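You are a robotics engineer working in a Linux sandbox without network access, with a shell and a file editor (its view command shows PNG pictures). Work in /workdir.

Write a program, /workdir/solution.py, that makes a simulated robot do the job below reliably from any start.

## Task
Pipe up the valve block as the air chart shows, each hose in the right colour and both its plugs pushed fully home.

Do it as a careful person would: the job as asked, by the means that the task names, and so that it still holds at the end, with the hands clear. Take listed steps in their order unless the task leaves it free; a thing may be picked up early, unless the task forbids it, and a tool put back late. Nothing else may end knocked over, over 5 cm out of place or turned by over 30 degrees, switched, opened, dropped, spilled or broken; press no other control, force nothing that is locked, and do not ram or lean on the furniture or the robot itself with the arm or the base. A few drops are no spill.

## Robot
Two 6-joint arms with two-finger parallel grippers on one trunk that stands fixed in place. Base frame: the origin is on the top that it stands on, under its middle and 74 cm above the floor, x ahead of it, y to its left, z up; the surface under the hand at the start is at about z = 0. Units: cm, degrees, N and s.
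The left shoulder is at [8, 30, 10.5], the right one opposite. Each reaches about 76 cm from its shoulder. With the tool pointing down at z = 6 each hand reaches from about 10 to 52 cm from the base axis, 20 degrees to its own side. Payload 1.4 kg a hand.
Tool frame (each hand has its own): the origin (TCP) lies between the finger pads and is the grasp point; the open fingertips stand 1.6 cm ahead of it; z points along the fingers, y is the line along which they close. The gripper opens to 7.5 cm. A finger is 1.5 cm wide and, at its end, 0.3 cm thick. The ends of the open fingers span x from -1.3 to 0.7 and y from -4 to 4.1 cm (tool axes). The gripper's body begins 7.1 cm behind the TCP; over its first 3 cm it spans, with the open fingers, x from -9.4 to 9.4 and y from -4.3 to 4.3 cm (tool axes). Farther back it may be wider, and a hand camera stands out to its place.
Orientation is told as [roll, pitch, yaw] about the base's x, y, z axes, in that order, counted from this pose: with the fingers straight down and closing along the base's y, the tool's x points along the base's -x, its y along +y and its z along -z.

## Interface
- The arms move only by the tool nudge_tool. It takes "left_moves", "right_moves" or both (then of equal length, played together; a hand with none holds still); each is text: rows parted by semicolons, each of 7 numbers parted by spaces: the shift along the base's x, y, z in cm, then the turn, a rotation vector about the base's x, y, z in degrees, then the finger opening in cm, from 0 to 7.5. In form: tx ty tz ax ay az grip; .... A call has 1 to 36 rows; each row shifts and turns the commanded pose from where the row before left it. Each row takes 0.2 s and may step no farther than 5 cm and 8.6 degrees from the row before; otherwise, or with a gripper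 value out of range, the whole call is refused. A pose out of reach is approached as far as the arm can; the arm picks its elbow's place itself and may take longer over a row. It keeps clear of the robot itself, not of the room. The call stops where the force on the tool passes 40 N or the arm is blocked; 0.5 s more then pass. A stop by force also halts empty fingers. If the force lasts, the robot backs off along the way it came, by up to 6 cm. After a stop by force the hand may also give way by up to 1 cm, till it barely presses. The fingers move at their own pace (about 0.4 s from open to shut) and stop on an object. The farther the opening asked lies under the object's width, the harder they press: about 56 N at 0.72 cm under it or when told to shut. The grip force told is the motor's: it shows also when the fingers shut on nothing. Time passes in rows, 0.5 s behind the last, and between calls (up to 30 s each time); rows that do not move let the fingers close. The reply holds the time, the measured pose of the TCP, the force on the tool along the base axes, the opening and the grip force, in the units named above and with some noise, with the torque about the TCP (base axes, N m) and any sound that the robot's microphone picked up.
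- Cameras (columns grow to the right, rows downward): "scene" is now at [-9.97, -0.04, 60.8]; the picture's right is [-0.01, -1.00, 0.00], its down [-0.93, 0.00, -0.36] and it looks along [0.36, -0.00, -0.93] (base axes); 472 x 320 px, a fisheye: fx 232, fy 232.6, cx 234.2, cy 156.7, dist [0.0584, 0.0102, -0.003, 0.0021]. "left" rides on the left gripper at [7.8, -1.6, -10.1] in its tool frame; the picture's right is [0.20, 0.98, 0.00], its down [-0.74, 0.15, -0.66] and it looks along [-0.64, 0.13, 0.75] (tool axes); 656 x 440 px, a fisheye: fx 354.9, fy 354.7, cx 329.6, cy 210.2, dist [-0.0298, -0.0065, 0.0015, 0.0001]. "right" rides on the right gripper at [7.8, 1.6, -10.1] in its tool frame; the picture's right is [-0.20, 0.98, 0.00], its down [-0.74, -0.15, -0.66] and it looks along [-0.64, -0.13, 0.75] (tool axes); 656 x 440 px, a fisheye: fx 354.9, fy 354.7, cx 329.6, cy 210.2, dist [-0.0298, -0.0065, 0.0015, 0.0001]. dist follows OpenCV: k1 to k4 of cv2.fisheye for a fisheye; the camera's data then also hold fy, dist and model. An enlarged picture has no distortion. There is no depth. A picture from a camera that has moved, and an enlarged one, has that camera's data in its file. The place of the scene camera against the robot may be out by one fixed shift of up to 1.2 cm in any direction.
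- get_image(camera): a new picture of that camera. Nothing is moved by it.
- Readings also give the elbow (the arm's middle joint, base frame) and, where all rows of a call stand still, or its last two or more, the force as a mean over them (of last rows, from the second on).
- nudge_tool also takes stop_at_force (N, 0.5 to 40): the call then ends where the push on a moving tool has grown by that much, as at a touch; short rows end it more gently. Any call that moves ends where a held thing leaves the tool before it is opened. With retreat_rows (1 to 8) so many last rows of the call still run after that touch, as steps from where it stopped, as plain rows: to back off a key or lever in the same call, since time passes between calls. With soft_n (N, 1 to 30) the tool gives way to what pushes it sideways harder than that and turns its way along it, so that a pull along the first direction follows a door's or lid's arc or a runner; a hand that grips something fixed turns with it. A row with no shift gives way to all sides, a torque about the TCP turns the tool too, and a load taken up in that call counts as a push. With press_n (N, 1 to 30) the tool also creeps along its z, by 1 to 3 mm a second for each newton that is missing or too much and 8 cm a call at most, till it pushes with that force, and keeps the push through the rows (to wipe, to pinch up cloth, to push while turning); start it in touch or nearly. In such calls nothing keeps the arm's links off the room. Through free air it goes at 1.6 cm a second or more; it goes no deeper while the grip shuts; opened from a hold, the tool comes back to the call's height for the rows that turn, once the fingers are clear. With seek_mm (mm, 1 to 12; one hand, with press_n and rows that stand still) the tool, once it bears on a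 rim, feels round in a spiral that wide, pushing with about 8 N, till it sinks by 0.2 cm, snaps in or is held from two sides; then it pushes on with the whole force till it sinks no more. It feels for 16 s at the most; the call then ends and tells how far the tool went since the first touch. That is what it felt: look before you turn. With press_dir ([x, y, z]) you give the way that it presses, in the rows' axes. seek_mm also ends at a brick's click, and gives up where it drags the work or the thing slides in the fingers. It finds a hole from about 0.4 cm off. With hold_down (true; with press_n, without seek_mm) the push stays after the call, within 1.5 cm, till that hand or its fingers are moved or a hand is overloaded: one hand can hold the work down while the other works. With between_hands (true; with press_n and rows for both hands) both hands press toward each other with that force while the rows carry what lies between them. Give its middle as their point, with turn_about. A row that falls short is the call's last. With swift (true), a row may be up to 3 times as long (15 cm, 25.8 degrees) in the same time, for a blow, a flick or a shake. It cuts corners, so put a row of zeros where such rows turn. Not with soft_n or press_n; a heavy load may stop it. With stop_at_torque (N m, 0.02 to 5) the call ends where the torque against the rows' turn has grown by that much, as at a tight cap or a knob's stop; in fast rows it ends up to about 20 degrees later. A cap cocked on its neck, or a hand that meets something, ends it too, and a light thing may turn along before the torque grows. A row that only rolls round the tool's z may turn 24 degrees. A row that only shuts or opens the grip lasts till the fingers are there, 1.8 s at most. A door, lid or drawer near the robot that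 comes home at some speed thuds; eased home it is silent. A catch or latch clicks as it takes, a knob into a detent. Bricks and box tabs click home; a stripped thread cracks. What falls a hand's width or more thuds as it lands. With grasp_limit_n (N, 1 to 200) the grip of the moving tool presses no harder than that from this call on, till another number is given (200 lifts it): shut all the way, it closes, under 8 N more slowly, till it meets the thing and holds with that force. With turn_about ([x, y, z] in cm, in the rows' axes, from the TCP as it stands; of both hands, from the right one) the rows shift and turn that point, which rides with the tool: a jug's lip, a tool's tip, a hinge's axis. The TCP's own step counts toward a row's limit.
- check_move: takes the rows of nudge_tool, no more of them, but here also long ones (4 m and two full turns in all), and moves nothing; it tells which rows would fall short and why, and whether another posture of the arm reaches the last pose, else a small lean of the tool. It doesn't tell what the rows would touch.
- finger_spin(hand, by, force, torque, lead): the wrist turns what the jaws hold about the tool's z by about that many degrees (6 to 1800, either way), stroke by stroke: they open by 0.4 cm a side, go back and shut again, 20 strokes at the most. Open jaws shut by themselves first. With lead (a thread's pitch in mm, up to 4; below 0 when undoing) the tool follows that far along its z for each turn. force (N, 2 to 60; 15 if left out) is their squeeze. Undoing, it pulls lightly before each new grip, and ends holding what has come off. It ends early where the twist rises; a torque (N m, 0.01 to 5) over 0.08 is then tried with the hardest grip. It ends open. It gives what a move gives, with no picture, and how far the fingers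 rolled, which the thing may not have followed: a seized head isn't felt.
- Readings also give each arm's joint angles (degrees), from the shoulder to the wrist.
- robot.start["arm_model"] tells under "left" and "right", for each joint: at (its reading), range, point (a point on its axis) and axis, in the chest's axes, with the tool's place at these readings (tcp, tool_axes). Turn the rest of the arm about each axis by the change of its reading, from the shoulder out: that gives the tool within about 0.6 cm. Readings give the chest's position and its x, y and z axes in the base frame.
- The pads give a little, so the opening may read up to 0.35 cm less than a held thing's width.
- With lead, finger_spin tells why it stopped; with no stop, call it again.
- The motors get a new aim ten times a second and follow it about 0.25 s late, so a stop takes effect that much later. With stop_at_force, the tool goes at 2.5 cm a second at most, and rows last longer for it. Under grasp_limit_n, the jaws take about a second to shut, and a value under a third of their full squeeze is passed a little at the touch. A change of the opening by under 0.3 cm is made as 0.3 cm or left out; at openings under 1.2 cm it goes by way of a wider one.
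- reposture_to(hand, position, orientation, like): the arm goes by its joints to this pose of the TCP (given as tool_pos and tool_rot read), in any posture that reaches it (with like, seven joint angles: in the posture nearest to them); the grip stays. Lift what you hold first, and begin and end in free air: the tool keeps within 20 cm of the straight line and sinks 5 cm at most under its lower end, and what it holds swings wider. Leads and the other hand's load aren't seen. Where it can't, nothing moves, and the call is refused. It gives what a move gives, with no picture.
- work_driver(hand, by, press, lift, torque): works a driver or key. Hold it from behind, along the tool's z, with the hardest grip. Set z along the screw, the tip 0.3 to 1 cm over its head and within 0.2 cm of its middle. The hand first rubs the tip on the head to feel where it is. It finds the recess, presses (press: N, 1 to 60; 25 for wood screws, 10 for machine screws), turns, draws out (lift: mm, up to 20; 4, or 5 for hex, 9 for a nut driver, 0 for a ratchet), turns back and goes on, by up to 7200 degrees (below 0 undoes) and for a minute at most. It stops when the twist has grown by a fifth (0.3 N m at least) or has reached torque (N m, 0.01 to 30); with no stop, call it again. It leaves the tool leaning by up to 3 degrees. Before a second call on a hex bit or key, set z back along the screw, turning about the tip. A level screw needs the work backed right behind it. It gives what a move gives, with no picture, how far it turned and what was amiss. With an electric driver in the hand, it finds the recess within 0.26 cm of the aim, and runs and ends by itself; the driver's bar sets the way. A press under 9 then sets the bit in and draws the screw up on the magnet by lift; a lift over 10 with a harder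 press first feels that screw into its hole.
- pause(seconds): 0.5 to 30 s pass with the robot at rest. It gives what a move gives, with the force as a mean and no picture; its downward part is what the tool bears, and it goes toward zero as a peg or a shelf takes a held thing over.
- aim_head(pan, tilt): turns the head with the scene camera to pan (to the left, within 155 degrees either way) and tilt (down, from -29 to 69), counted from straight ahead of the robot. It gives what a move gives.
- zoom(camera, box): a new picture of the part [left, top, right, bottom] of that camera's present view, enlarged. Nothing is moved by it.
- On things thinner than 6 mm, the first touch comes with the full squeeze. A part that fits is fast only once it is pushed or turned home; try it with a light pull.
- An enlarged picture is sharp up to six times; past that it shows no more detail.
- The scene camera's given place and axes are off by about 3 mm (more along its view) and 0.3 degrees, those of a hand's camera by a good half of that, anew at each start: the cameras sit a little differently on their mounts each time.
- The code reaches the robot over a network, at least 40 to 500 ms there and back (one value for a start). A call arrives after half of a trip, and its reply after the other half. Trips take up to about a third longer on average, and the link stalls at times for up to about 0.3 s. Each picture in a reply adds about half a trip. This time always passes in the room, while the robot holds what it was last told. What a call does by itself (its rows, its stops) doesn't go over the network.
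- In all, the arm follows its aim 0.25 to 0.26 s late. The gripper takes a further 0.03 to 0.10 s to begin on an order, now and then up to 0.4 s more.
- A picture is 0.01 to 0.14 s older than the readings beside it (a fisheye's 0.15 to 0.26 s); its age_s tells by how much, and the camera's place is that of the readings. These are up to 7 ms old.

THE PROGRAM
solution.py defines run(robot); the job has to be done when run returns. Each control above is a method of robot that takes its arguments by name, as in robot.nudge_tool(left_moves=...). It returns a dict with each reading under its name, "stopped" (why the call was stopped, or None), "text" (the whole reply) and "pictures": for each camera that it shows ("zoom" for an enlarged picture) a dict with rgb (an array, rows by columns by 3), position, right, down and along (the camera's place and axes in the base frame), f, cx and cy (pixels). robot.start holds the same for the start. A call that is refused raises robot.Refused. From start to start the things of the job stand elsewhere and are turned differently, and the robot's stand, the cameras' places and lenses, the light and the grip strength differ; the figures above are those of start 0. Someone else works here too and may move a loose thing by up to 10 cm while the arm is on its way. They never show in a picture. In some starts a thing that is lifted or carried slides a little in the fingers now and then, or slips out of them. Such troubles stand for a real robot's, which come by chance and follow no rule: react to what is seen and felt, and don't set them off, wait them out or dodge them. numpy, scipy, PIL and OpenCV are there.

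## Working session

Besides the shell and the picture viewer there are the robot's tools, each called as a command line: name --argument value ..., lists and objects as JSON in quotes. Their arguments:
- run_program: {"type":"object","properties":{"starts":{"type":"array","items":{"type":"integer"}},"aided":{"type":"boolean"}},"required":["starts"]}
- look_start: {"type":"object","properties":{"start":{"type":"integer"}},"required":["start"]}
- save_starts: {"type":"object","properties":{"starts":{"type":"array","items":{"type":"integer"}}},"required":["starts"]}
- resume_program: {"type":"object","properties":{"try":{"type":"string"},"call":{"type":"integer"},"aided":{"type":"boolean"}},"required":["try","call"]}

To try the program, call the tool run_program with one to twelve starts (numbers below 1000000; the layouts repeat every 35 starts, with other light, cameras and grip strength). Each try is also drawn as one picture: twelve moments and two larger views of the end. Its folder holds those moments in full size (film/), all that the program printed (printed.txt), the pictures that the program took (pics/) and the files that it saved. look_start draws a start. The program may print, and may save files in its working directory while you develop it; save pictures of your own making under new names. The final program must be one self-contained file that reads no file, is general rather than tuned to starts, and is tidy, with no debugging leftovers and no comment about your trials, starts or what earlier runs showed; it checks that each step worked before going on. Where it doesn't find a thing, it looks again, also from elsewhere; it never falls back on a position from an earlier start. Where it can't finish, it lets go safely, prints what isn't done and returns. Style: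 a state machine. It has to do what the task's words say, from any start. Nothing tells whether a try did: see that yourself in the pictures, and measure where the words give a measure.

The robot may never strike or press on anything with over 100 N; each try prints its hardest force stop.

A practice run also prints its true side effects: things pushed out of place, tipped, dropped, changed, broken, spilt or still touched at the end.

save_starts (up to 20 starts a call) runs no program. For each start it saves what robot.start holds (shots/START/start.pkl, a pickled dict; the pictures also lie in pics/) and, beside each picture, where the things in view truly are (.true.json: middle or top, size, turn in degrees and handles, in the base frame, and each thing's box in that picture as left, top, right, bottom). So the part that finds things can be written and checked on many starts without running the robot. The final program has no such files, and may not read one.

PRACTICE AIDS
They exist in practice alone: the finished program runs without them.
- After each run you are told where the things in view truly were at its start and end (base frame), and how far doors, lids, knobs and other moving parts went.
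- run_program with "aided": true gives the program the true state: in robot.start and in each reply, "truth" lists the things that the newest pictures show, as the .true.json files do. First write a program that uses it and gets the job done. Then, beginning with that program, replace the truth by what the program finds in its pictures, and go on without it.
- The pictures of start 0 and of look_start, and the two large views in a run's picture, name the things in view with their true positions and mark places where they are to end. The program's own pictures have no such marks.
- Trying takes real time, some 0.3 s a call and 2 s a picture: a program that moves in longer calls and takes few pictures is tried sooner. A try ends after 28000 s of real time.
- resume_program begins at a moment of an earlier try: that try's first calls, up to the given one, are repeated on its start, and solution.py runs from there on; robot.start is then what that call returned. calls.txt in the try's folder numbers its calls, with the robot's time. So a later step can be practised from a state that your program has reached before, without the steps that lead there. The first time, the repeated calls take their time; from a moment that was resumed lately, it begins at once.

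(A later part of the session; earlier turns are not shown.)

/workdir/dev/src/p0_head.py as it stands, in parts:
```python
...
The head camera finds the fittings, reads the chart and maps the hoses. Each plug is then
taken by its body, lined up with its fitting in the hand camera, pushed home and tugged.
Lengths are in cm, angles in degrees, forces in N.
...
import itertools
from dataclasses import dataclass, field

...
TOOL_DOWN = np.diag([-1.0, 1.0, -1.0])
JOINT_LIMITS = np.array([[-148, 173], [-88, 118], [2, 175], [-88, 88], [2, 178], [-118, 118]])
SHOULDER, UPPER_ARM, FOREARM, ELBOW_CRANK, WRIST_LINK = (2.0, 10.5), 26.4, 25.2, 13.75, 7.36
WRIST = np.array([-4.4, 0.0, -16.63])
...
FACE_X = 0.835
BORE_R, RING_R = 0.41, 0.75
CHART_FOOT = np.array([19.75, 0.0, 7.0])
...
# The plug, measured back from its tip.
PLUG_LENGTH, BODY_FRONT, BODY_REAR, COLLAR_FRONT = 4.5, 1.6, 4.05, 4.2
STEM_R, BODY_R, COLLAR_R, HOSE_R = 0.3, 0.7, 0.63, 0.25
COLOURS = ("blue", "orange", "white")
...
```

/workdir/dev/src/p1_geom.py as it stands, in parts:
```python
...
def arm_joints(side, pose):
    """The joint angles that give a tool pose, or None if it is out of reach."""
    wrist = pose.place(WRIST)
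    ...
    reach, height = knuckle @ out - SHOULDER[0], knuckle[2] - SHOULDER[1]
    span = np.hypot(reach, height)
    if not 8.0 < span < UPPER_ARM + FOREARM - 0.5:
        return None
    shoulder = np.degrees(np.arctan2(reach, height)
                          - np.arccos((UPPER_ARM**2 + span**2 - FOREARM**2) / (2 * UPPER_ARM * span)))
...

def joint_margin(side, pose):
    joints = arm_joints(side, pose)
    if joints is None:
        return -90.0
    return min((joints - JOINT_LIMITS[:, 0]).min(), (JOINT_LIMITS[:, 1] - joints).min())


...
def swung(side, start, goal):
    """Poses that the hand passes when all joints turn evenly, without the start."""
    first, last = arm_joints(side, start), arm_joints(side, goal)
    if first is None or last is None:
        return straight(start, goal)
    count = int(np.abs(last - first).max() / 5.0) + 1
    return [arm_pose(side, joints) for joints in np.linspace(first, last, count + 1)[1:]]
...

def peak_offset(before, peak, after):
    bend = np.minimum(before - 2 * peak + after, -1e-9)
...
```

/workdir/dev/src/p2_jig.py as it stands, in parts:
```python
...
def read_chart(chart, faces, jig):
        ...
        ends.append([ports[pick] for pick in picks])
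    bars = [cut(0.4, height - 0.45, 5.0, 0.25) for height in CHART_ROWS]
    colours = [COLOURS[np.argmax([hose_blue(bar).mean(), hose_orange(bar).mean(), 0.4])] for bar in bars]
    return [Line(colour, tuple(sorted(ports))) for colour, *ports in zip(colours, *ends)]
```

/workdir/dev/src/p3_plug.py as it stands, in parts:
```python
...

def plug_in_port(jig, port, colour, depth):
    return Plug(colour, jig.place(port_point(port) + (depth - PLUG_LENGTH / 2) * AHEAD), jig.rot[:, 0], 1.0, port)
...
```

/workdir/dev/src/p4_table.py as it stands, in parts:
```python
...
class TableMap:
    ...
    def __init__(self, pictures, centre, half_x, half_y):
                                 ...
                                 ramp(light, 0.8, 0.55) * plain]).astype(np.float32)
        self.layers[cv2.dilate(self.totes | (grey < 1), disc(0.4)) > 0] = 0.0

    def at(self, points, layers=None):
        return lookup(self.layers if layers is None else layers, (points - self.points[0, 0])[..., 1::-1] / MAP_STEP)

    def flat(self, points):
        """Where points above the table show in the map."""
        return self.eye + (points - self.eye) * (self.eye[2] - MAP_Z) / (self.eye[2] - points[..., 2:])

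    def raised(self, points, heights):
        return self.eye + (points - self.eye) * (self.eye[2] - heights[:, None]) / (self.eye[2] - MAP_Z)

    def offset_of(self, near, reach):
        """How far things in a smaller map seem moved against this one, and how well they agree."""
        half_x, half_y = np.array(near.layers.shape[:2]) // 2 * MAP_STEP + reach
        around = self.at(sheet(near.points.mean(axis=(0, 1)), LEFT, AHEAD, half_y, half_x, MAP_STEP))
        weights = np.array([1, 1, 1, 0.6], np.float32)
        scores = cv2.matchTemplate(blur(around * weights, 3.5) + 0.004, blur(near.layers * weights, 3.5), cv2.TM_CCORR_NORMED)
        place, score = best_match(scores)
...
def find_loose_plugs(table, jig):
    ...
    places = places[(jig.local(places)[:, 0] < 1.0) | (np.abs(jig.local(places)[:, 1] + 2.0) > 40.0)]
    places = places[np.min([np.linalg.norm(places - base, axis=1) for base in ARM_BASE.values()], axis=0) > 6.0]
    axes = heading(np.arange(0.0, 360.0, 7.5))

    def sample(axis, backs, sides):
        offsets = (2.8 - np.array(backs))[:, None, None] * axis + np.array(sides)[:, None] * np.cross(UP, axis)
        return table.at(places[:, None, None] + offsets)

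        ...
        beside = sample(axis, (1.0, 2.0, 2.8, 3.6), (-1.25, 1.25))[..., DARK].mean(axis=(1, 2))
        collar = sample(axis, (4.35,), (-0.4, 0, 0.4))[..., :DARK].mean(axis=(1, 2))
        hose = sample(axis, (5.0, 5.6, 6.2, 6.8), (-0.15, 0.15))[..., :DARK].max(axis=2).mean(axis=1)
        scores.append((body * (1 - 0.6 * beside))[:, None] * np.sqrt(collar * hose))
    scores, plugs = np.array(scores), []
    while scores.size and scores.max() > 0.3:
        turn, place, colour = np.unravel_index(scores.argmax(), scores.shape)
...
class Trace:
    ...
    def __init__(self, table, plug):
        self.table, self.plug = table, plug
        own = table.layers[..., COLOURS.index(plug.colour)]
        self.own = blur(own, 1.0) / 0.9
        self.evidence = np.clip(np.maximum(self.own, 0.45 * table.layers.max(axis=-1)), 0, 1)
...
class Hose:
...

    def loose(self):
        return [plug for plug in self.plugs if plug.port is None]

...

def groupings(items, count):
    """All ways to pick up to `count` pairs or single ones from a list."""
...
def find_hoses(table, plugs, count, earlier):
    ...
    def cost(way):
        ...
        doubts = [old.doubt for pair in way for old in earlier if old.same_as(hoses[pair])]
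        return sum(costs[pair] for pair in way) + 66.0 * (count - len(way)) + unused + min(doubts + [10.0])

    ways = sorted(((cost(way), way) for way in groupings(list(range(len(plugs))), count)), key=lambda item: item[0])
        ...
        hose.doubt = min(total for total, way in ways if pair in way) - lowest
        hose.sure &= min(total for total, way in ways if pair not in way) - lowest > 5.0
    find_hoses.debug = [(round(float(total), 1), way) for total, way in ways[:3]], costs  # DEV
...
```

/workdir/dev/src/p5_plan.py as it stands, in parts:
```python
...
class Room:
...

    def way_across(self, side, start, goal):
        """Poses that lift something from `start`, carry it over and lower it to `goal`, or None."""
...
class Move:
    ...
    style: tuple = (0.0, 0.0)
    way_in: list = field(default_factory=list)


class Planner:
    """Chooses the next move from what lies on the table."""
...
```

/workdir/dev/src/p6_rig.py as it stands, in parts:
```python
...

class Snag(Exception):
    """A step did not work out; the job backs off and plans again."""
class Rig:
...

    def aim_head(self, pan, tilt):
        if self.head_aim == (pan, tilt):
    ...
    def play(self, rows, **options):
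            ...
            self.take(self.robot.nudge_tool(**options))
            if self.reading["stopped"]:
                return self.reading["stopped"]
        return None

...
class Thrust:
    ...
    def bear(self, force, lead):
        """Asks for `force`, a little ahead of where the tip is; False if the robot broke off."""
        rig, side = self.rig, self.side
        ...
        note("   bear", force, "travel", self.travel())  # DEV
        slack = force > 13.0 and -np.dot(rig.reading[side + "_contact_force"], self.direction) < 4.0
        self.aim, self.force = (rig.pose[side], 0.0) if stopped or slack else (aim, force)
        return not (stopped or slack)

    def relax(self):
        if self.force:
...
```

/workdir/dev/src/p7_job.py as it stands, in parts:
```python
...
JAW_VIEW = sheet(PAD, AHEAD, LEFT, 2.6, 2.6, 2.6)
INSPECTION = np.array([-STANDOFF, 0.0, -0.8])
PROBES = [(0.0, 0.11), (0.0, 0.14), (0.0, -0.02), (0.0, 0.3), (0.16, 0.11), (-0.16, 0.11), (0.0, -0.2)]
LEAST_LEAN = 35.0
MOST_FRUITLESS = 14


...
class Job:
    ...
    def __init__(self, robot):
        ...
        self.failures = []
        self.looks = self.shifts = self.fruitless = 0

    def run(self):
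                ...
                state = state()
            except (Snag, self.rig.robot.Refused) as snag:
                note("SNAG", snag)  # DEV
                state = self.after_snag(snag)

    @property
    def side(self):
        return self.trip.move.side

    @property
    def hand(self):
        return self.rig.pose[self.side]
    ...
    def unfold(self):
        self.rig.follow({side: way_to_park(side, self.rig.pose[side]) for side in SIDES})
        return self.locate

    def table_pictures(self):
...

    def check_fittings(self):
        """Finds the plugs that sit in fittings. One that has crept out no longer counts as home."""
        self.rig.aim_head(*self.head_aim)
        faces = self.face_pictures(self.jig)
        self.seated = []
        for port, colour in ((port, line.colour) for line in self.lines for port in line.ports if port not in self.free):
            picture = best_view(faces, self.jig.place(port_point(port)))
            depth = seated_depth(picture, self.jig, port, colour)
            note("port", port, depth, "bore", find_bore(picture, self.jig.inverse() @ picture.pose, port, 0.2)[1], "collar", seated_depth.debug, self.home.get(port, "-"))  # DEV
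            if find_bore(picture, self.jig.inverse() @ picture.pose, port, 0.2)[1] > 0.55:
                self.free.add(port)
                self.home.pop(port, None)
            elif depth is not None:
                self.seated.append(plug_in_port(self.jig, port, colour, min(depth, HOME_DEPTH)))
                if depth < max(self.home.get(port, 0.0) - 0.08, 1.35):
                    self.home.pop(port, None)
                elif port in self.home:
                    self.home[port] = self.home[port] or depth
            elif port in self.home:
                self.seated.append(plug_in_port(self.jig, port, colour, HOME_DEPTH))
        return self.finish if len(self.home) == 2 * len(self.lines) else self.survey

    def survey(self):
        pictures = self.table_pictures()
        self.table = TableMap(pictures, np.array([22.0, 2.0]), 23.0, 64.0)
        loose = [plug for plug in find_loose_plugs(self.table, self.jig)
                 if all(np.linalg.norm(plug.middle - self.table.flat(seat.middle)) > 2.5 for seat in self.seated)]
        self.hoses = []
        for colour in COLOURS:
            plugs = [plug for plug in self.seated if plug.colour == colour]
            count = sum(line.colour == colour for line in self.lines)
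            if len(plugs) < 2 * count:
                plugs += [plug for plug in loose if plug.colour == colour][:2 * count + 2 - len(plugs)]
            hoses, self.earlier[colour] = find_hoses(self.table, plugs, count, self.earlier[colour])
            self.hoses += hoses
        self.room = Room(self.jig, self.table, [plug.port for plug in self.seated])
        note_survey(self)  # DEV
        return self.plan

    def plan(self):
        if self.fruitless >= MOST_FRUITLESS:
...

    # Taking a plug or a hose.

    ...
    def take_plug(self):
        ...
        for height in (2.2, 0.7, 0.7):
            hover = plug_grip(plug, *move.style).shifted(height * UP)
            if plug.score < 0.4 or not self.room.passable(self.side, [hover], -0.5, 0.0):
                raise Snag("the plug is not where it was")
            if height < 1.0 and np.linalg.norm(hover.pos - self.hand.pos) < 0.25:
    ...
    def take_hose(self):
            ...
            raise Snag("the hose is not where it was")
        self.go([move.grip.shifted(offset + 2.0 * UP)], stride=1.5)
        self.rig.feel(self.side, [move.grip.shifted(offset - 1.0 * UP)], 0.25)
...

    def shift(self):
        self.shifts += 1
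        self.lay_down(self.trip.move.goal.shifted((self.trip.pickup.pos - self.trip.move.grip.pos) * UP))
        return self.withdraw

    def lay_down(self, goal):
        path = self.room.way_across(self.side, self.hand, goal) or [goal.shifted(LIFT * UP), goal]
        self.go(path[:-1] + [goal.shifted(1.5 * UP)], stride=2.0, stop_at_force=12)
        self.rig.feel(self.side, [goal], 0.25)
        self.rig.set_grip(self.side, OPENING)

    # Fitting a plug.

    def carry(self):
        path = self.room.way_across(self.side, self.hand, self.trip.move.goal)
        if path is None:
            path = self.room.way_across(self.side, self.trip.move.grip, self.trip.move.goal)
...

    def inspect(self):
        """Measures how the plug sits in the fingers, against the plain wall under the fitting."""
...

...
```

```bash
cd /workdir/dev; cp -r src src_014; python - <<'E'
def edit(p,*pairs):
    p='src/'+p; s=open(p).read()
    for a,b in pairs:
        assert s.count(a)==1,(p,a,s.count(a))
        s=s.replace(a,b)
    open(p,'w').write(s)
def between(p,a,b):
    s=open('src/'+p).read(); i=s.index(a); j=s.index(b,i) if b else len(s); return s[i:j]

edit('p0_head.py',
 ("taken by its body, lined up with its fitting in the hand camera, pushed home and tugged.","taken by its body, lined up with its fitting in the hand camera and pushed until it snaps home."),
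 ("JOINT_LIMITS = np.array([[-148, 173], [-88, 118], [2, 175], [-88, 88], [2, 178], [-118, 118]])",
  "JOINT_LIMITS = np.array([[-148, 173], [-88, 118], [2, 175], [-88, 88], [2, 178], [-118, 118]])\nLEAST_ELBOW = 49.0"),
 ("BORE_R, RING_R = 0.41, 0.75","BORE_R = 0.41"),
 ("PLUG_LENGTH, BODY_FRONT, BODY_REAR, COLLAR_FRONT = 4.5, 1.6, 4.05, 4.2\nSTEM_R, BODY_R, COLLAR_R, HOSE_R = 0.3, 0.7, 0.63, 0.25",
  "PLUG_LENGTH, BODY_FRONT, COLLAR_FRONT = 4.5, 1.6, 4.2\nSTEM_R, BODY_R, COLLAR_R = 0.3, 0.7, 0.63"))

edit('p1_geom.py',
 ('"""The joint angles that give a tool pose, or None if it is out of reach."""','"""The joint angles that give a tool pose, or come nearest to it."""'),
 ('''    span = np.hypot(reach, height)
    if not 8.0 < span < UPPER_ARM + FOREARM - 0.5:
        return None
''','''    span = np.clip(np.hypot(reach, height), 5.0, UPPER_ARM + FOREARM - 0.3)
'''),
 ('''def joint_margin(side, pose):
    joints = arm_joints(side, pose)
    if joints is None:
        return -90.0
    return min((joints - JOINT_LIMITS[:, 0]).min(), (JOINT_LIMITS[:, 1] - joints).min())
''','''def joint_margin(side, pose):
    """How far the joints are from their ends, and the arm from being stretched."""
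    joints = arm_joints(side, pose)
    return min((joints - JOINT_LIMITS[:, 0]).min(), (JOINT_LIMITS[:, 1] - joints).min(), joints[2] - LEAST_ELBOW)
'''),
 ('''    first, last = arm_joints(side, start), arm_joints(side, goal)
    if first is None or last is None:
        return straight(start, goal)
''','''    first, last = (np.clip(arm_joints(side, pose), *JOINT_LIMITS.T) for pose in (start, goal))
'''),
 ('''def peak_offset(''','''def hose_colour(rgb):
    return COLOURS[np.argmax([hose_blue(rgb).mean(), hose_orange(rgb).mean(), 0.4])]


def peak_offset('''))

edit('p2_jig.py',
 ('''    bars = [cut(0.4, height - 0.45, 5.0, 0.25) for height in CHART_ROWS]
    colours = [COLOURS[np.argmax([hose_blue(bar).mean(), hose_orange(bar).mean(), 0.4])] for bar in bars]
''','''    colours = [hose_colour(cut(0.4, height - 0.45, 5.0, 0.25)) for height in CHART_ROWS]
'''))

edit('p3_plug.py',
 ('''def plug_in_port(''','''def collar_colour(picture, plug):
    face = np.array(rim(PLUG_LENGTH, 0.42, range(0, 360, 10), 1, COLLAR_EDGE))
    points, _ = PlugFinder(picture, plug.colour, face).edges(plug.middle[None], plug.axis[None])
    return hose_colour(picture.colours(points))


def plug_in_port('''))

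edit('p4_table.py',
 ('''        self.layers[cv2.dilate(self.totes | (grey < 1), disc(0.4)) > 0] = 0.0
''','''        self.layers[cv2.dilate(self.totes | (grey < 1), disc(0.4)) > 0] = 0.0
        self.unclaimed = self.layers.copy()

    def cells(self, points):
        return (points - self.points[0, 0])[..., 1::-1] / MAP_STEP

    def blank(self, balls):
        """Wipes out what the robot covers; each ball is a middle and a radius."""
        for middle, radius in balls:
            radius *= self.eye[2] / (self.eye[2] - middle[2]) / MAP_STEP
            for layers in (self.layers, self.unclaimed):
                cv2.circle(layers, self.cells(self.flat(middle)).astype(int).tolist(), int(radius), (0, 0, 0, 0), -1)

    def claim(self, hose):
        """Takes a finished hose out of the search for the others."""
        line = cv2.polylines(np.zeros_like(self.totes), [np.int32(self.cells(self.flat(hose.path)))], False, 1, 7)
        self.unclaimed[line > 0, COLOURS.index(hose.colour)] = 0.0
'''),
 ('''        return lookup(self.layers if layers is None else layers, (points - self.points[0, 0])[..., 1::-1] / MAP_STEP)''',
  '''        return lookup(self.layers if layers is None else layers, self.cells(points))'''),
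 ('''    places = places[np.min([np.linalg.norm(places - base, axis=1) for base in ARM_BASE.values()], axis=0) > 6.0]
''',''),
 ('''    def sample(axis, backs, sides):''','''    def sample(axis, backs, sides, layers=None):'''),
 ('''        return table.at(places[:, None, None] + offsets)''','''        return table.at(places[:, None, None] + offsets, layers)'''),
 ('''(-0.4, 0, 0.4))[..., :DARK]''','''(-0.4, 0, 0.4), table.unclaimed)[..., :DARK]'''),
 ('''(-0.15, 0.15))[..., :DARK]''','''(-0.15, 0.15), table.unclaimed)[..., :DARK]'''),
 ('''    axes = heading(np.arange(0.0, 360.0, 7.5))
''','''    if not len(places):
        return []
    axes = heading(np.arange(0.0, 360.0, 7.5))
'''),
 ("while scores.size and scores.max() > 0.3:","while scores.max() > 0.3:"),
 ('''        own = table.layers[..., COLOURS.index(plug.colour)]
        self.own = blur(own, 1.0) / 0.9''','''        self.own = blur(table.unclaimed[..., COLOURS.index(plug.colour)], 1.0) / 0.9'''),
 ('''    def loose(self):
''','''    @property
    def colour(self):
        return self.plugs[0].colour

    def loose(self):
'''),
 ('''def groupings(''','''def gaps(points, others):
    """How far each point is from the nearest of the others, as seen from above."""
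    return np.linalg.norm(points[:, None, :2] - others[:, :2], axis=-1).min(axis=1)


def groupings('''),
 ('''        return sum(costs[pair] for pair in way) + 66.0 * (count - len(way)) + unused + min(doubts + [10.0])
''','''        shared = sum((gaps(hoses[a].path, hoses[b].path) < 0.4).sum() for a, b in itertools.combinations(way, 2))
        return (sum(costs[pair] for pair in way) + 66.0 * (count - len(way)) + unused + min(doubts + [10.0])
                + 0.8 * max(shared - 5, 0))
'''),
 ('''        hose.sure &= min(total for total, way in ways if pair not in way) - lowest > 5.0''',
  '''        hose.sure &= count == 1 or min(total for total, way in ways if pair not in way) - lowest > 5.0'''))

edit('p5_plan.py',
 ('''    def way_across(self''','''    def way_out(self, side, start):
        """Poses that lead from `start` up to a turning pose."""
        lifted = start.shifted(2.0 * UP)
        way = self.way_in(side, start)
        if way is None:
            top = lifted if joint_margin(side, lifted) > 1.5 else start
            return [top] + swung(side, top, turning_pose(side, top))
        return [start.toward(way[-1], 0.2).toward(lifted, 0.7)] + way[::-1]

    def way_across(self'''),
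 ('''    way_in: list = field(default_factory=list)
''','''    way_in: list = None
    way_across: list = None
'''),
 (between('p5_plan.py','class Planner:',None),'''def elbow_room(clutter, points):
    """The free space round some points; what hangs above the table takes more of it."""
    return (gaps(clutter, points) - 0.4 * (clutter[:, 2] - MAP_Z)).min()


def body_of(plug):
    return plug.at(np.array([[1.6], [2.6], [3.6], [4.4]]))


def crowding(clutter, plug):
    return 9.0 * ramp(elbow_room(clutter, body_of(plug)), 2.1, 0.9)


def loop_of(jig, line):
    """Roughly where the hose of a line will lie once it is fitted."""
    first, last = PORT_Y[list(line.ports)]
    depth = np.sqrt(max(2 * (HOSE_LENGTH[line.colour] / np.pi) ** 2 - (first - last) ** 2 / 4, 25.0))
    angles = np.linspace(0.0, np.pi, 60)
    return jig.place(np.column_stack([HOME_DEPTH - PLUG_LENGTH - depth * np.sin(angles),
                                      last + (first - last) * np.cos(angles / 2) ** 2,
                                      (MAP_Z - PORT_Z) * np.sin(angles)]))


class Planner:
    """Chooses the next move: one hose at a time, and first those that others would cover."""

    def __init__(self, room, lines, hoses, failures, fruitless):
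        self.room, self.lines, self.hoses, self.failures, self.fruitless = room, lines, hoses, failures, fruitless
        self.port_costs = {(side, port): room.awkwardness(side, port_grip(room.jig, port, -STANDOFF))
                           + ramp(joint_margin(side, port_grip(room.jig, port, HOME_DEPTH)), 25.0, 10.0) * 3.0
                           for side in SIDES for port in range(len(PORT_Y))}

    def next_move(self):
        """An easy fit if there is one, else a shift that makes it easy, else any fit."""
        shift_cost, options = 5.5 + self.fruitless, []
        for hose, plug, port, bias in self.wanted():
            fits = list(self.fits(hose, plug, port))
            easy = [move for move in fits if move.cost < shift_cost]
            options += [(bias + min((move.cost for move in easy), default=0.0), easy),
                        (bias + shift_cost, self.shifts(hose, plug, port)), (bias + shift_cost + 20.0, fits)]
        options.sort(key=lambda option: option[0])
        return next(filter(None, (self.first_passable(moves) for _, moves in options)), None)

    def first_passable(self, moves):
        for move in sorted(moves, key=lambda move: move.cost)[:15]:
            move.way_across = move.way_across or self.room.way_across(move.side, move.grip, move.goal)
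            move.way_in = move.way_across and self.room.way_in(move.side, move.grip)
            if move.way_in:
                return move
        return None

    def wanted(self):
        """The plugs that may be fitted next: each with its hose, its fitting and a bias."""
        taken = {plug.port for hose in self.hoses for plug in hose.plugs}
        begun = {hose.colour for hose in self.hoses if len(hose.loose()) == 1}
        for hose, line in itertools.product(self.hoses, self.lines):
            ports = [port for port in line.ports if port not in taken]
            if line.colour != hose.colour or len(ports) != len(hose.loose()):
                continue
            if len(ports) == 1 and any(plug.port in line.ports for plug in hose.plugs):
                yield hose, hose.loose()[0], ports[0], 5.0 * self.fruitless - 40.0
            elif len(ports) == 2 and hose.colour not in begun:
                loop = loop_of(self.room.jig, line)
                buried = sum(ramp(elbow_room(loop, body_of(plug)), 3.2, 1.0)
                             for other in self.hoses if other is not hose for plug in other.loose())
                bias = 3.0 * buried + 2.5 * ramp(hose.path[:, 0].mean(), 34.0, 14.0)
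                for plug, port in zip(sorted(hose.plugs, key=lambda plug: -plug.middle[1]), ports):
                    yield hose, plug, port, bias

    def clutter(self, hose, plug=None):
        """Points of all that lies about, but for a hose, or for a plug and the hose just behind it."""
        points = [other.path for other in self.hoses if other is not hose] + [
            other.at(np.arange(0.0, PLUG_LENGTH, 0.5)[:, None])
            for each in self.hoses for other in each.plugs if other is not plug]
        return np.vstack(points + ([hose.path_from(plug)[14:]] if plug else []))

    def setback(self, kind, side, place):
        """The cost of trying again what has failed here before."""
        return sum(2.0 + 2.5 * (move.side == side) for move in self.failures
                   if move.kind == kind and np.linalg.norm(move.grip.pos - place) < 3.0)

    def fits(self, hose, plug, port):
        if not plug.score or not (hose.sure or len(hose.loose()) == 2):
            return
        common = crowding(self.clutter(hose, plug), plug) + 0.01 * abs(PORT_Y[port]) + 2.0 * ramp(plug.score, 0.7, 0.3)
        for side, style in itertools.product(SIDES, GRIP_STYLES):
            grip = plug_grip(plug, *style)
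            cost = (common + np.abs(style).sum() / 15.0 + self.setback("fit", side, grip.pos)
                    + self.room.awkwardness(side, grip) + self.port_costs[side, port])
            if np.isfinite(cost):
                yield Move("fit", cost, side, plug, grip, port_grip(self.room.jig, port, -STANDOFF), port, style)

    def push_for(self, plug):
        grip, standoff = plug_grip(plug), port_grip(self.room.jig, plug.port, -STANDOFF)
        return self.first_passable(
            Move("push", self.port_costs[side, plug.port] + self.setback("push", side, grip.pos), side, plug, grip,
                 port=plug.port, way_across=[standoff]) for side in SIDES if np.isfinite(self.port_costs[side, plug.port]))

    def resting_places(self, hose, plug, port):
        """Motions that would lay a plug where it is easy to take, each with its cost, best first."""
        path, clutter = hose.path_from(plug), self.clutter(hose, plug)
        tied = len(hose.loose()) == 1
        anchor = path[max(len(path) - round(SAG_LENGTH / TRACE_STEP), 0)] if tied else path[-1]
        places = []
        for x, y, extra in itertools.product(np.arange(12.0, 29.0, 3.0), np.arange(-24.0, 25.0, 4.0), (0, -25, 25)):
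            middle = np.array([x, plug.middle[1] + y, BODY_R])
            turn = spin(UP * (wrap(bearing(middle - anchor) - bearing(plug.middle - anchor)) + extra))
            motion = Pose(middle - turn @ plug.middle, turn)
            laid, distance = plug.moved(motion), np.linalg.norm(middle - plug.middle)
            taut = np.linalg.norm(laid.at(PLUG_LENGTH) - path[-1]) > 0.92 * HOSE_LENGTH[plug.colour]
            if distance < 4.0 or (tied and taut):
                continue
            ease = min(np.mean([self.room.awkwardness(side, plug_grip(laid).shifted(slip * AHEAD)) for slip in (-2, 2)])
                       + self.port_costs[side, port] for side in SIDES)
            push = max(np.linalg.norm(plug.middle - anchor) - np.linalg.norm(middle - anchor), 0.0)
            crowded = np.mean([crowding(clutter + slip * AHEAD, laid) for slip in (-1.5, 0.0, 1.5)])
            places.append((ease + crowded + 0.06 * distance + 0.1 * push + abs(extra) / 30.0, motion))
        return [place for place in sorted(places, key=lambda place: place[0])[:15] if np.isfinite(place[0])]

    def shifts(self, hose, plug, port):
        """Moves that take a hose behind its plug and lay the plug somewhere else."""
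        path, clutter, places = hose.path_from(plug), self.clutter(hose), self.resting_places(hose, plug, port)
        for index, side, flip, lean in itertools.product(range(4, min(len(path) - 2, 44), 2), SIDES, (0, 180), (8, 25)):
            if path[index, 2] > 1.5:
                continue
            grip = hose_grip(path[index], bearing(path[index - 2] - path[index + 2]) + flip, lean)
            cost = (self.room.awkwardness(side, grip) + 0.15 * index + self.setback("shift", side, grip.pos)
                    + 9.0 * ramp(elbow_room(clutter, path[index][None]), 2.4, 1.0))
            for ease, motion in places if np.isfinite(cost) else []:
                goal = (motion @ grip).shifted(0.9 * UP)
                total = cost + ease + 0.5 * self.room.awkwardness(side, goal)
                if np.isfinite(total):
                    yield Move("shift", total, side, plug, grip, goal)
                    break
'''))
edit('p0_head.py',("from dataclasses import dataclass, field","from dataclasses import dataclass"))

edit('p6_rig.py',
 ('''    def aim_head(self''','''    def outline(self):
        """Balls that fill the lower parts of both arms."""
        balls = []
        for side, base in ARM_BASE.items():
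            shoulder = base + SHOULDER[1] * UP
            balls += [(middle, 3.6) for middle in np.linspace(base, shoulder, 6)]
            balls += [(middle, 2.9) for middle in np.linspace(shoulder, self.reading[side + "_elbow"], 14)]
        return balls

    def aim_head(self'''),
 ('''            if self.reading["stopped"]:
                return self.reading["stopped"]
''','''            if self.reading["stopped"] or "out of reach" in self.reading["text"]:
                return self.reading["stopped"] or "a pose is out of reach"
'''),
 ('''        slack = force > 13.0 and -np.dot(rig.reading[side + "_contact_force"], self.direction) < 4.0
        self.aim, self.force = (rig.pose[side], 0.0) if stopped or slack else (aim, force)
        return not (stopped or slack)
''','''        felt = -np.dot(rig.reading[side + "_contact_force"], self.direction)
        lost = stopped or (force > 13.0 and felt < 4.0)
        self.aim, self.force = (rig.pose[side], 0.0) if lost else (aim, force)
        return not lost and felt < HARDEST_PUSH
'''),
 ('''False if the robot broke off."""''','''False if it must not be raised further."""'''),
 ('''class Snag(Exception):''','''HARDEST_PUSH = 30.0


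class Snag(Exception):'''))

edit('p7_job.py',
 ("INSPECTION = np.array([-STANDOFF, 0.0, -0.8])","INSPECTION = np.array([-STANDOFF, 0.0, -1.15])"),
 ("LEAST_LEAN = 35.0\nMOST_FRUITLESS = 14\n","MOST_MOVES = 60\nMOST_SNAGS = 6\n"),
 ("        self.looks = self.shifts = self.fruitless = 0\n","        self.moves = self.fruitless = 0\n"),
 ('''            except (Snag, self.rig.robot.Refused) as snag:
                note("SNAG", snag)  # DEV
''','''            except Exception as snag:
                note("SNAG", snag, "" if isinstance(snag, Snag) else "BUG " + __import__("traceback").format_exc())  # DEV
'''),
 ('''for side in SIDES})
        return self.locate
''','''for side in SIDES})
        return self.locate if self.head_aim is None else self.look_again
'''),
 (between('p7_job.py','    def check_fittings','    # Taking a plug'),'''    def check_fittings(self):
        """Finds the plugs that sit in fittings. `home` holds the least depth at which each counts as home."""
        self.rig.aim_head(*self.head_aim)
        faces = self.face_pictures(self.jig)
        self.seated = []
        for port, colour in ((port, line.colour) for line in self.lines for port in line.ports if port not in self.free):
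            picture = best_view(faces, self.jig.place(port_point(port)))
            depth = seated_depth(picture, self.jig, port, colour)
            note("port", port, depth, "bore", find_bore(picture, self.jig.inverse() @ picture.pose, port, 0.2)[1], "collar", seated_depth.debug, self.home.get(port, "-"))  # DEV
            if find_bore(picture, self.jig.inverse() @ picture.pose, port, 0.2)[1] > 0.55:
                self.free.add(port)
                self.home.pop(port, None)
            elif depth is not None:
                self.seated.append(plug_in_port(self.jig, port, colour, min(depth, HOME_DEPTH)))
                least = self.home.pop(port, np.inf)
                if depth >= least:
                    self.home[port] = max(least, depth - 0.11)
            elif port in self.home:
                self.seated.append(plug_in_port(self.jig, port, colour, HOME_DEPTH))
        return self.survey if self.undone() else self.finish

    def undone(self):
        return [line for line in self.lines if any(port not in self.home for port in line.ports)]

    def survey(self):
        self.table = TableMap(self.table_pictures(), np.array([22.0, 2.0]), 23.0, 64.0)
        self.table.blank(self.rig.outline())
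        self.hoses = map_hoses(self.table, self.jig, self.lines, self.seated, self.earlier)
        self.room = Room(self.jig, self.table, [plug.port for plug in self.seated])
        note_survey(self)  # DEV
        return self.plan

    def plan(self):
        self.moves += 1
        if self.moves > MOST_MOVES:
            return self.give_up("too many moves have failed")
        planner = Planner(self.room, self.lines, self.hoses, self.failures, self.fruitless)
        pushes = (planner.push_for(plug) for plug in self.seated if plug.port not in self.home)
        move = next(filter(None, pushes), None) or planner.next_move()
        self.fruitless += 1
        if move is None:
            return self.look_again
        note("MOVE", move.kind, move.cost, move.side, move.plug.colour, move.plug.middle, bearing(move.plug.axis), "port", move.port, move.style, "grip", move.grip.pos, tool_angles(move.grip.rot), "goal", move.goal and move.goal.pos)  # DEV
        self.trip = Trip(move)
        return self.approach

    def look_again(self):
        self.rig.aim_head(*HEAD_AIMS[self.moves % len(HEAD_AIMS)])
        return self.survey

'''),
 ('''            hover = plug_grip(plug, *move.style).shifted(height * UP)
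            if plug.score < 0.4 or not self.room.passable(self.side, [hover], -0.5, 0.0):
''','''            hover = plug_grip(plug, *move.style).shifted(height * UP)
            if plug.score < 0.4 or np.linalg.norm(plug.middle - move.plug.middle) > 4.5:
'''),
 ('''        self.go([move.grip.shifted(offset + 2.0 * UP)], stride=1.5)''','''        self.go([move.grip.shifted(offset + 2.8 * UP)], stride=1.5)'''),
 (between('p7_job.py','    def shift(self):','    def inspect'),'''    def shift(self):
        *path, goal = self.trip.move.way_across
        self.lay_down(path, goal.shifted((self.trip.pickup.pos - self.trip.move.grip.pos) * UP))
        return self.release

    def lay_down(self, path, goal):
        self.go(path + [goal.shifted(1.5 * UP)], stride=2.0, stop_at_force=12)
        self.rig.feel(self.side, [goal], 0.25)

    # Fitting a plug.

    def carry(self):
        self.go(self.trip.move.way_across, stride=2.0, stop_at_force=12)
        return self.inspect

'''),
 (between('p7_job.py','        held = sight_held_plug','        trip.held = held'),'''        seen = sight_held_plug(picture, trip.held.moved(self.hand), self.hand.rot[:, 1], 5.0)
        held = seen.moved(self.hand.inverse())
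        pitch, seat = turn_onto(nominal_hold(held.colour).axis, held.axis)[1], held.at(GRIP_BACK) - PAD
        note("held", seat, "along", seat @ held.axis, "pitch", pitch, held.score, collar_colour(picture, seen))  # DEV
        if held.score < 0.25 or collar_colour(picture, seen) != held.colour:
            raise Snag("the plug in the fingers is not the one that was meant")
        if not -9.0 < pitch < 12.0 or np.linalg.norm(seat) > 1.1 or seat @ held.axis < -0.8:
            raise Snag("the plug sits badly in the fingers")
'''),
 ('''        rot = tool_axes(0.0, max(lean, LEAST_LEAN))
''','''        overhang = (held.at(GRIP_BACK) - PAD) @ held.axis
        rot = tool_axes(0.0, max(lean, np.interp(overhang, (-0.7, 0.0), (LEAN, LEAN - 6.0))))
'''),
 ('''with its tip at a given offset."""''','''with its tip at a given offset.
        The less the plug stands out, the more the fingers must lean to clear the block."""'''),
 (between('p7_job.py','            firm = all(thrust.bear(force, 0.1) for force in (3.0','    def depth(self)'),'''            firm = thrust.rise(3.0, 6.0, 9.0, 11.5)
            if firm and self.seen_depth() > 0.25:
                firm = thrust.rise(14.0, 16.0, 18.0, 20.0)
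                if firm and not thrust.snapped and 0.7 < self.seen_depth() < 1.45:
                    firm = thrust.rise(22.0, 24.0, 26.0)
            if firm and thrust.snapped:
                thrust.bear(thrust.force + 1.0, 0.0)
        finally:
            thrust.relax()
        depth = self.seen_depth()
        note("RESULT", thrust.snapped, depth)  # DEV
        if depth > (1.1 if thrust.snapped else 1.35):
            self.home[trip.move.port] = 1.49 if trip.move.kind == "fit" else 1.3
            self.fruitless = 0
            dev_tug(self)  # DEV
            return self.release
        trip.misses += 3 if depth > 0.7 else 1
        if trip.misses >= len(PROBES) - 1:
            raise Snag("the plug does not go home")
        self.back_out()
        return self.inspect

    def seen_depth(self):
        return self.tip_offset(self.locate_hand())[0]

'''),
 (between('p7_job.py','    def release(self):','def run(robot)'),'''    def release(self):
        self.rig.set_grip(self.side, OPENING)
        if self.trip.drift:
            self.rig.play({self.side: self.rig.steps(self.hand, [self.hand.shifted(-3.0 * self.hand.rot[:, 2])], 1.0)})
        return self.withdraw

    def withdraw(self):
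        path = self.room.way_out(self.side, self.hand)
        self.go(path + joined(self.side, [path[-1]] + parking_poses(self.side)))
        self.trip = None
        return self.check_fittings

    # Mishaps and endings.

    def after_snag(self, snag):
        trip = self.trip
        if trip is None:
            self.moves += 5
            return self.give_up(snag) if self.moves > MOST_MOVES else self.unfold
        trip.snags += 1
        if trip.snags == 1:
            self.failures.append(trip.move)
        if trip.snags > MOST_SNAGS:
            return self.give_up(snag)
        holding = trip.pickup and self.rig.grip[self.side] == 0.0 and self.rig.width(self.side) > 0.08
        if holding and trip.snags < 3:
            return self.put_back if trip.snags == 1 else self.put_down
        return self.release

    def put_back(self):
        """Lays what the hand holds down where it was taken, by the way that it came."""
        trip = self.trip
        if trip.drift:
            self.back_out()
        way = [trip.pickup] + trip.move.way_across
        nearest = int(np.argmin([np.linalg.norm(pose.pos - self.hand.pos) for pose in way]))
        if np.linalg.norm(self.hand.pos - trip.pickup.pos) > 1.5:
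            self.lay_down(way[1:nearest][::-1], trip.pickup.shifted(0.2 * UP))
        return self.release

    def put_down(self):
        """Lowers what the hand holds where it is."""
        self.rig.feel(self.side, [self.hand.shifted((self.trip.pickup.pos - self.hand.pos) * UP)], 0.4)
        return self.release

    def finish(self):
        print("All hoses are fitted.")

    def give_up(self, reason):
        missing = ", ".join(f"{line.colour} hose" for line in self.undone()) if self.lines else "all hoses"
        print(f"Stopping, as {reason}. Not done: {missing}.")
        return self.let_go

    def let_go(self):
        for side in SIDES:
            if self.rig.grip[side] == 0.0:
                self.rig.set_grip(side, OPENING)


'''),
 ("PROBES = [(0.0, 0.11), (0.0, 0.14), (0.0, -0.02), (0.0, 0.3), (0.16, 0.11), (-0.16, 0.11), (0.0, -0.2)]",
  "PROBES = [(0.0, 0.11), (0.0, 0.11), (0.0, -0.04), (0.0, 0.11), (0.0, 0.28), (0.15, 0.11)]"),
 ("if trip.misses >= len(PROBES) - 1:","if trip.misses >= len(PROBES):"))
edit('p6_rig.py',('''    def relax(self):''','''    def rise(self, *forces):
        """Bears with each force in turn, until a snap is heard."""
        return all(self.bear(force, 0.1) for force in forces if not self.snapped)

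    def relax(self):'''))
s=open('src/p4_table.py').read()
s+='''

def map_hoses(table, jig, lines, seated, earlier):
    """All hoses: first those with both plugs in their fittings, then the rest, colour by colour."""
    hoses, in_port = [], {plug.port: plug for plug in seated}
    for line in lines:
        if all(port in in_port for port in line.ports):
            first, second = (in_port.pop(port) for port in line.ports)
            hoses.append(Hose([first, second], Trace(table, first).to(second)[1]))
            table.claim(hoses[-1])
    loose = [plug for plug in find_loose_plugs(table, jig)
             if all(np.linalg.norm(plug.middle - table.flat(seat.middle)) > 2.5 for seat in seated)]
    for colour in COLOURS:
        count = sum(line.colour == colour for line in lines) - sum(hose.colour == colour for hose in hoses)
        plugs = [plug for plug in [*in_port.values(), *loose] if plug.colour == colour][:2 * count + 2]
        if count:
            found, earlier[colour] = find_hoses(table, plugs, count, earlier[colour])
            hoses += found
    return hoses
'''
open('src/p4_table.py','w').write(s)
E
sed -i 's/^DEV_TUG=.*/DEV_TUG=[]/' rec.py
cat > replay.py <<'E'
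"""replays the surveys of runs through the present map_hoses and planner"""
from lib import *
import re
LINES=[Line('white',(4,9)),Line('blue',(1,2)),Line('blue',(0,3)),Line('orange',(5,8)),Line('orange',(6,7))]
class FakeRig:
    outline=Rig.outline
def survey(r,k,earlier):
    v=r.surveys[k]; P=[r.pic(i) for i in range(v['pic']-2,v['pic']+1)]; t=TableMap(P,np.array([22,2,0]),23,64); jig=Pose(*v['jig'])
    f=FakeRig(); f.reading=r.pics[v['pic']]['read']; t.blank(f.outline())
    seated=[Plug(*p) for h in v['hoses'] for p in h['plugs'] if p[4] is not None]
    return t,P,jig,seated,map_hoses(t,jig,LINES,seated,earlier)
def truth(r,k):
    v=r.surveys[k]; T={}
    for p in r.pics[v['pic']-2:v['pic']+1]:
        for t in p['truth'] or []:
            if 'plug' in t['name']: T[tuple(t['centre'])]=t['name'].split()[0]
    return T
def one(name,plan=True):
    r=Run(name); earlier={c:[] for c in COLOURS}; out=[]
    for k in range(len(r.surveys)):
        t,P,jig,seated,H=survey(r,k,earlier); T=truth(r,k); msg=[]
        for h in H:
            if not h.sure and h.loose(): msg.append('unsure-'+h.colour[0])
            for p in h.loose():
                d=min([np.linalg.norm(np.array(c)[:2]-p.middle[:2]) for c,n in T.items() if n==p.colour and c[2]<4]+[99])
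                if T and (d>2 or not p.score): msg.append('%s(%.0f,%.0f) s%.2f d%.1f'%(p.colour[0],*p.middle[:2],p.score,d))
        if len(H)<5: msg.append('only %d'%len(H))
        m=None
        if plan:
            t0=time.time(); m=Planner(Room(jig,t,[p.port for p in seated]),LINES,H,[],0).next_move()
            m=('%s %.1f %s %s (%.0f,%.0f) %s %s %.1fs'%(m.kind,m.cost,m.side,m.plug.colour,*m.plug.middle[:2],m.port,m.style if m.kind=='fit' else (m.grip.pos[:2],m.goal.pos[:2]),time.time()-t0)) if m else 'NONE'
        out.append('%s %2d n%d %s   %s'%(name[4:],k,len(seated),m,' ; '.join(msg)))
    return out
if __name__=='__main__':
    import multiprocessing as mp
    names=sorted(d[14:] for d in glob.glob('/workdir/runs/'+sys.argv[1]))
    with mp.Pool(4) as pool:
        for o in pool.imap(one,names): print('\n'.join(o))
E
nproc; time OMP_NUM_THREADS=1 python replay.py '014*' > /tmp/rep.txt; wc -l /tmp/rep.txt; grep -v "^start[0-9]* *[0-9]* n[0-9]* fit [0-4].*s   $" /tmp/rep.txt
```

```text
2
151 /tmp/rep.txt
start1  1 n1 shift 1.7 left blue (21,33) None (array([20.61, 25.65]), array([25.16, 25.9 ])) 0.6s   
start1  3 n3 shift 2.0 left blue (21,33) None (array([20.68, 24.46]), array([24.9 , 24.73])) 0.7s   
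start1  4 n3 shift 1.7 left blue (21,32) None (array([20.61, 25.05]), array([25.06, 29.32])) 0.7s   
start1  5 n3 shift 2.0 left blue (21,33) None (array([20.68, 24.46]), array([24.9 , 24.73])) 0.6s   
start1  6 n3 shift 2.0 left blue (21,32) None (array([20.73, 23.87]), array([24.86, 28.14])) 0.6s   w(38,-34) s0.73 d3.0
start1  7 n3 shift 1.7 left blue (21,32) None (array([20.61, 25.05]), array([25.06, 29.32])) 0.7s   w(38,-34) s0.72 d3.0
start1  8 n3 fit 0.2 left blue (27,34) 0 (0, 0) 0.1s   w(38,-34) s0.72 d3.0
start1  9 n4 fit 3.9 right orange (15,-42) 7 (0, -14) 0.2s   w(38,-34) s0.73 d3.0
start1 10 n5 shift 2.5 left blue (19,35) None (array([19.77, 24.51]), array([22.31, 28.62])) 0.6s   
start1 12 n7 shift 2.5 left blue (19,35) None (array([19.92, 24.5 ]), array([22.44, 28.57])) 0.7s   
start10  9 n7 shift 1.9 left blue (29,4) None (array([25.18,  9.05]), array([21.15, 13.99])) 0.9s   
start10 10 n7 shift 1.6 left blue (29,4) None (array([26.02,  8.39]), array([21.79, 13.14])) 0.7s   b(29,4) s0.49 d2.2
start10 13 n8 shift 3.3 left white (18,35) None (array([18.32, 20.91]), array([20.46, 24.92])) 1.2s   
start10 16 n10 NONE   
start11  2 n1 shift 4.0 left blue (39,26) None (array([27.02, 21.38]), array([19.81, 15.38])) 0.7s   unsure-b ; b(39,26) s0.48 d24.7
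start11  3 n2 fit 0.2 right orange (29,-33) 8 (0, 0) 0.0s   unsure-b ; b(39,26) s0.49 d24.7
start11  4 n3 shift 4.0 left blue (39,26) None (array([27.02, 21.38]), array([19.81, 15.38])) 0.7s   unsure-b ; b(39,26) s0.49 d24.7
start11  5 n4 shift 4.0 left blue (39,26) None (array([27.02, 21.38]), array([19.81, 15.38])) 0.7s   unsure-b ; b(39,26) s0.48 d24.7
start11  6 n5 fit 0.0 right white (17,5) 4 (0, 0) 0.1s   unsure-b ; b(35,26) s0.48 d21.6
start11  7 n5 fit 0.0 right white (17,5) 4 (0, 0) 0.1s   unsure-b ; b(39,26) s0.48 d24.7
start11  8 n5 fit 0.0 right white (17,5) 4 (0, 0) 0.1s   unsure-b ; b(39,26) s0.49 d24.7
start11  9 n6 shift 4.1 left blue (39,26) None (array([26.3 , 20.41]), array([19.79, 14.17])) 0.7s   unsure-b ; b(39,26) s0.49 d24.7
start11 10 n6 shift 2.1 left blue (35,26) None (array([28.05, 22.41]), array([22.01, 23.43])) 0.9s   unsure-b ; b(35,26) s0.49 d21.6
start11 12 n6 shift 4.6 left blue (38,26) None (array([26.95, 19.11]), array([26.47, 16.54])) 1.1s   b(38,26) s0.50 d24.3
start11 13 n6 shift 4.8 left blue (38,26) None (array([26.93, 19.04]), array([26.51, 16.48])) 0.8s   b(38,26) s0.50 d24.3
start11 14 n6 shift 4.8 left blue (38,26) None (array([26.93, 19.04]), array([26.51, 16.48])) 1.3s   b(38,26) s0.50 d24.3
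start11 15 n6 fit 0.2 right orange (20,-37) 7 (0, 0) 0.1s   b(39,26) s0.50 d24.3
start11 16 n7 shift 4.6 left blue (38,26) None (array([26.95, 19.11]), array([26.47, 16.54])) 0.8s   b(38,26) s0.51 d24.3
start11 18 n7 shift 3.7 left blue (39,26) None (array([28.04, 19.79]), array([21.37, 19.06])) 0.8s   b(39,26) s0.48 d24.5
start11 19 n7 shift 3.5 left blue (38,26) None (array([28.08, 20.69]), array([20.97, 16.14])) 1.0s   b(38,26) s0.53 d24.2
start11 30 n9 shift 3.3 left blue (14,34) None (array([18.62, 22.17]), array([22.9 , 25.51])) 0.3s   
start3  1 n1 shift 4.2 right orange (13,-30) None (array([ 19.71, -16.42]), array([ 24.7 , -19.23])) 0.5s   
start3  2 n1 shift 4.2 right orange (13,-30) None (array([ 19.89, -16.46]), array([ 24.84, -19.16])) 0.7s   
start3  3 n2 shift 7.0 left blue (27,33) None (array([23.93, 19.13]), array([23.88, 15.15])) 0.6s   
start3  5 n3 shift 4.2 right orange (13,-30) None (array([ 20.01, -16.51]), array([ 24.97, -19.14])) 0.6s   
start3  6 n3 shift 4.2 right orange (13,-30) None (array([ 20.01, -16.51]), array([ 24.97, -19.14])) 0.8s   
start3  8 n5 shift 4.2 right orange (13,-30) None (array([ 19.9 , -16.46]), array([ 24.85, -19.16])) 0.7s   
start4  6 n5 shift 1.8 right white (20,-34) None (array([ 22.66, -29.68]), array([ 24.13, -32.84])) 0.7s   
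start4  7 n6 shift 9.5 right orange (32,4) None (array([28.04,  1.37]), array([18.86,  3.79])) 0.9s   
start4  9 n8 shift 5.1 left orange (30,6) None (array([26.92,  1.72]), array([19.92,  0.94])) 1.0s   
start4 10 n8 shift 6.3 left orange (30,5) None (array([27.24,  1.57]), array([19.74,  0.6 ])) 0.7s   
start5  9 n7 shift 4.1 right orange (15,-35) None (array([ 20.91, -19.55]), array([ 22.65, -22.36])) 0.6s   
start5 10 n8 shift 1.1 left blue (31,-1) None (array([27.53,  3.41]), array([21.94,  4.29])) 0.7s   
start5 11 n8 shift 1.1 left blue (31,-1) None (array([27.48,  3.45]), array([21.91,  4.34])) 0.9s   
start5 12 n9 shift 4.2 right orange (15,-34) None (array([ 20.88, -19.24]), array([ 23.6 , -22.08])) 0.6s   
start6  1 n1 shift 1.7 right orange (34,2) None (array([27.09, -1.5 ]), array([21.94,  0.16])) 0.5s   
start6  3 n3 shift 2.7 left blue (35,3) None (array([26.84,  6.78]), array([21.7 , -5.48])) 0.8s   
start6  5 n5 shift 2.2 left blue (35,3) None (array([26.84,  6.78]), array([19.34,  6.94])) 0.6s   
start6  6 n6 shift 2.4 left blue (35,3) None (array([26.68,  6.52]), array([17.27,  7.58])) 1.1s   
start6  9 n7 shift 4.5 left white (17,-36) None (array([ 14.78, -17.68]), array([ 18.15, -18.55])) 0.7s   
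start6 10 n8 shift 1.5 left blue (28,-2) None (array([25.45,  2.74]), array([17.61,  3.45])) 0.6s   
start6 11 n8 shift 1.5 left blue (28,-2) None (array([25.39,  2.77]), array([17.55,  3.49])) 0.8s   
start6 12 n9 shift 5.3 left white (15,-38) None (array([ 17.72, -17.3 ]), array([ 21.13, -17.37])) 0.7s   
start7  7 n5 shift 9.3 left blue (19,1) None (array([17.67, 14.71]), array([18.34, 10.48])) 0.8s   
start7  8 n6 shift 1.6 left blue (17,-1) None (array([17.  ,  5.53]), array([20.07,  5.47])) 0.9s   
start7  9 n6 fit 0.1 left blue (17,-2) 2 (0, 0) 0.0s   unsure-w ; w(5,2) s0.00 d7.5
start7 10 n7 shift 4.3 left white (6,-1) None (array([11.01, 10.02]), array([ 20.44, -10.62])) 0.9s   unsure-w ; w(6,-1) s0.00 d4.5
start7 12 n7 shift 6.1 right white (39,-29) None (array([ 30.08, -11.99]), array([ 24.66, -13.99])) 0.5s   w(39,-29) s0.54 d99.0
start7 15 n7 shift 6.1 right white (39,-29) None (array([ 30.36, -12.41]), array([ 24.66, -14.41])) 0.3s   w(39,-29) s0.62 d99.0
start7 17 n7 shift 5.0 right white (36,-28) None (array([ 31.17, -20.17]), array([ 24.43, -23.14])) 0.3s   
start7 19 n7 shift 5.1 left white (36,-28) None (array([27.74, -9.58]), array([ 24.  , -12.01])) 0.4s   
start8  0 n0 fit 1.2 left blue (27,47) 1 (-15, 0) 0.2s   unsure-b ; b(14,47) s0.00 d0.6
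start8  1 n1 fit 0.2 left orange (27,-17) 8 (0, 0) 0.1s   unsure-b ; b(14,47) s0.00 d0.6
start8  2 n2 fit 1.2 left blue (27,47) 1 (-15, 0) 0.2s   unsure-b ; b(14,47) s0.00 d0.6
start8  3 n3 shift 5.1 left white (14,-12) None (array([13.88, -5.25]), array([ 22.37, -15.27])) 0.7s   
start8  6 n5 shift 1.8 right white (22,-21) None (array([ 21.  , -16.23]), array([ 23.71, -17.44])) 0.6s   
start9  1 n1 shift 3.0 left blue (19,37) None (array([20.46, 25.03]), array([24.57, 29.15])) 0.7s   
start9  2 n2 shift 3.0 left blue (19,37) None (array([20.34, 25.03]), array([24.46, 29.19])) 0.5s   
start9  3 n3 shift 3.5 right blue (10,27) None (array([12.86, 17.1 ]), array([21.74, 18.19])) 0.8s   
start9  4 n3 shift 3.7 right blue (10,27) None (array([12.69, 17.71]), array([21.99, 18.75])) 0.8s   
start9  5 n3 shift 3.7 right blue (10,27) None (array([12.69, 17.71]), array([21.99, 18.75])) 0.4s   
start9  6 n3 fit 0.1 right orange (25,16) 6 (0, 0) 0.0s   unsure-b ; b(36,4) s0.00 d0.6
start9  7 n3 fit 0.1 right orange (25,16) 6 (0, 0) 0.0s   unsure-w ; w(23,4) s0.00 d21.9
start9  8 n4 fit 0.2 left blue (12,-16) 0 (0, 0) 0.0s   unsure-w ; w(36,-13) s0.00 d0.4
start9  9 n5 shift 13.5 right white (36,-12) None (array([28.69,  3.69]), array([29.63,  0.84])) 0.4s   unsure-b ; b(30,5) s0.00 d6.3
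start9 10 n6 shift 3.0 left blue (30,6) None (array([31.4 , 11.96]), array([24.26,  3.1 ])) 0.3s   unsure-b ; b(30,6) s0.00 d5.7 ; unsure-w ; w(37,-13) s0.00 d0.9
real	3m12.393s
user	6m13.653s
sys	0m2.701s
```

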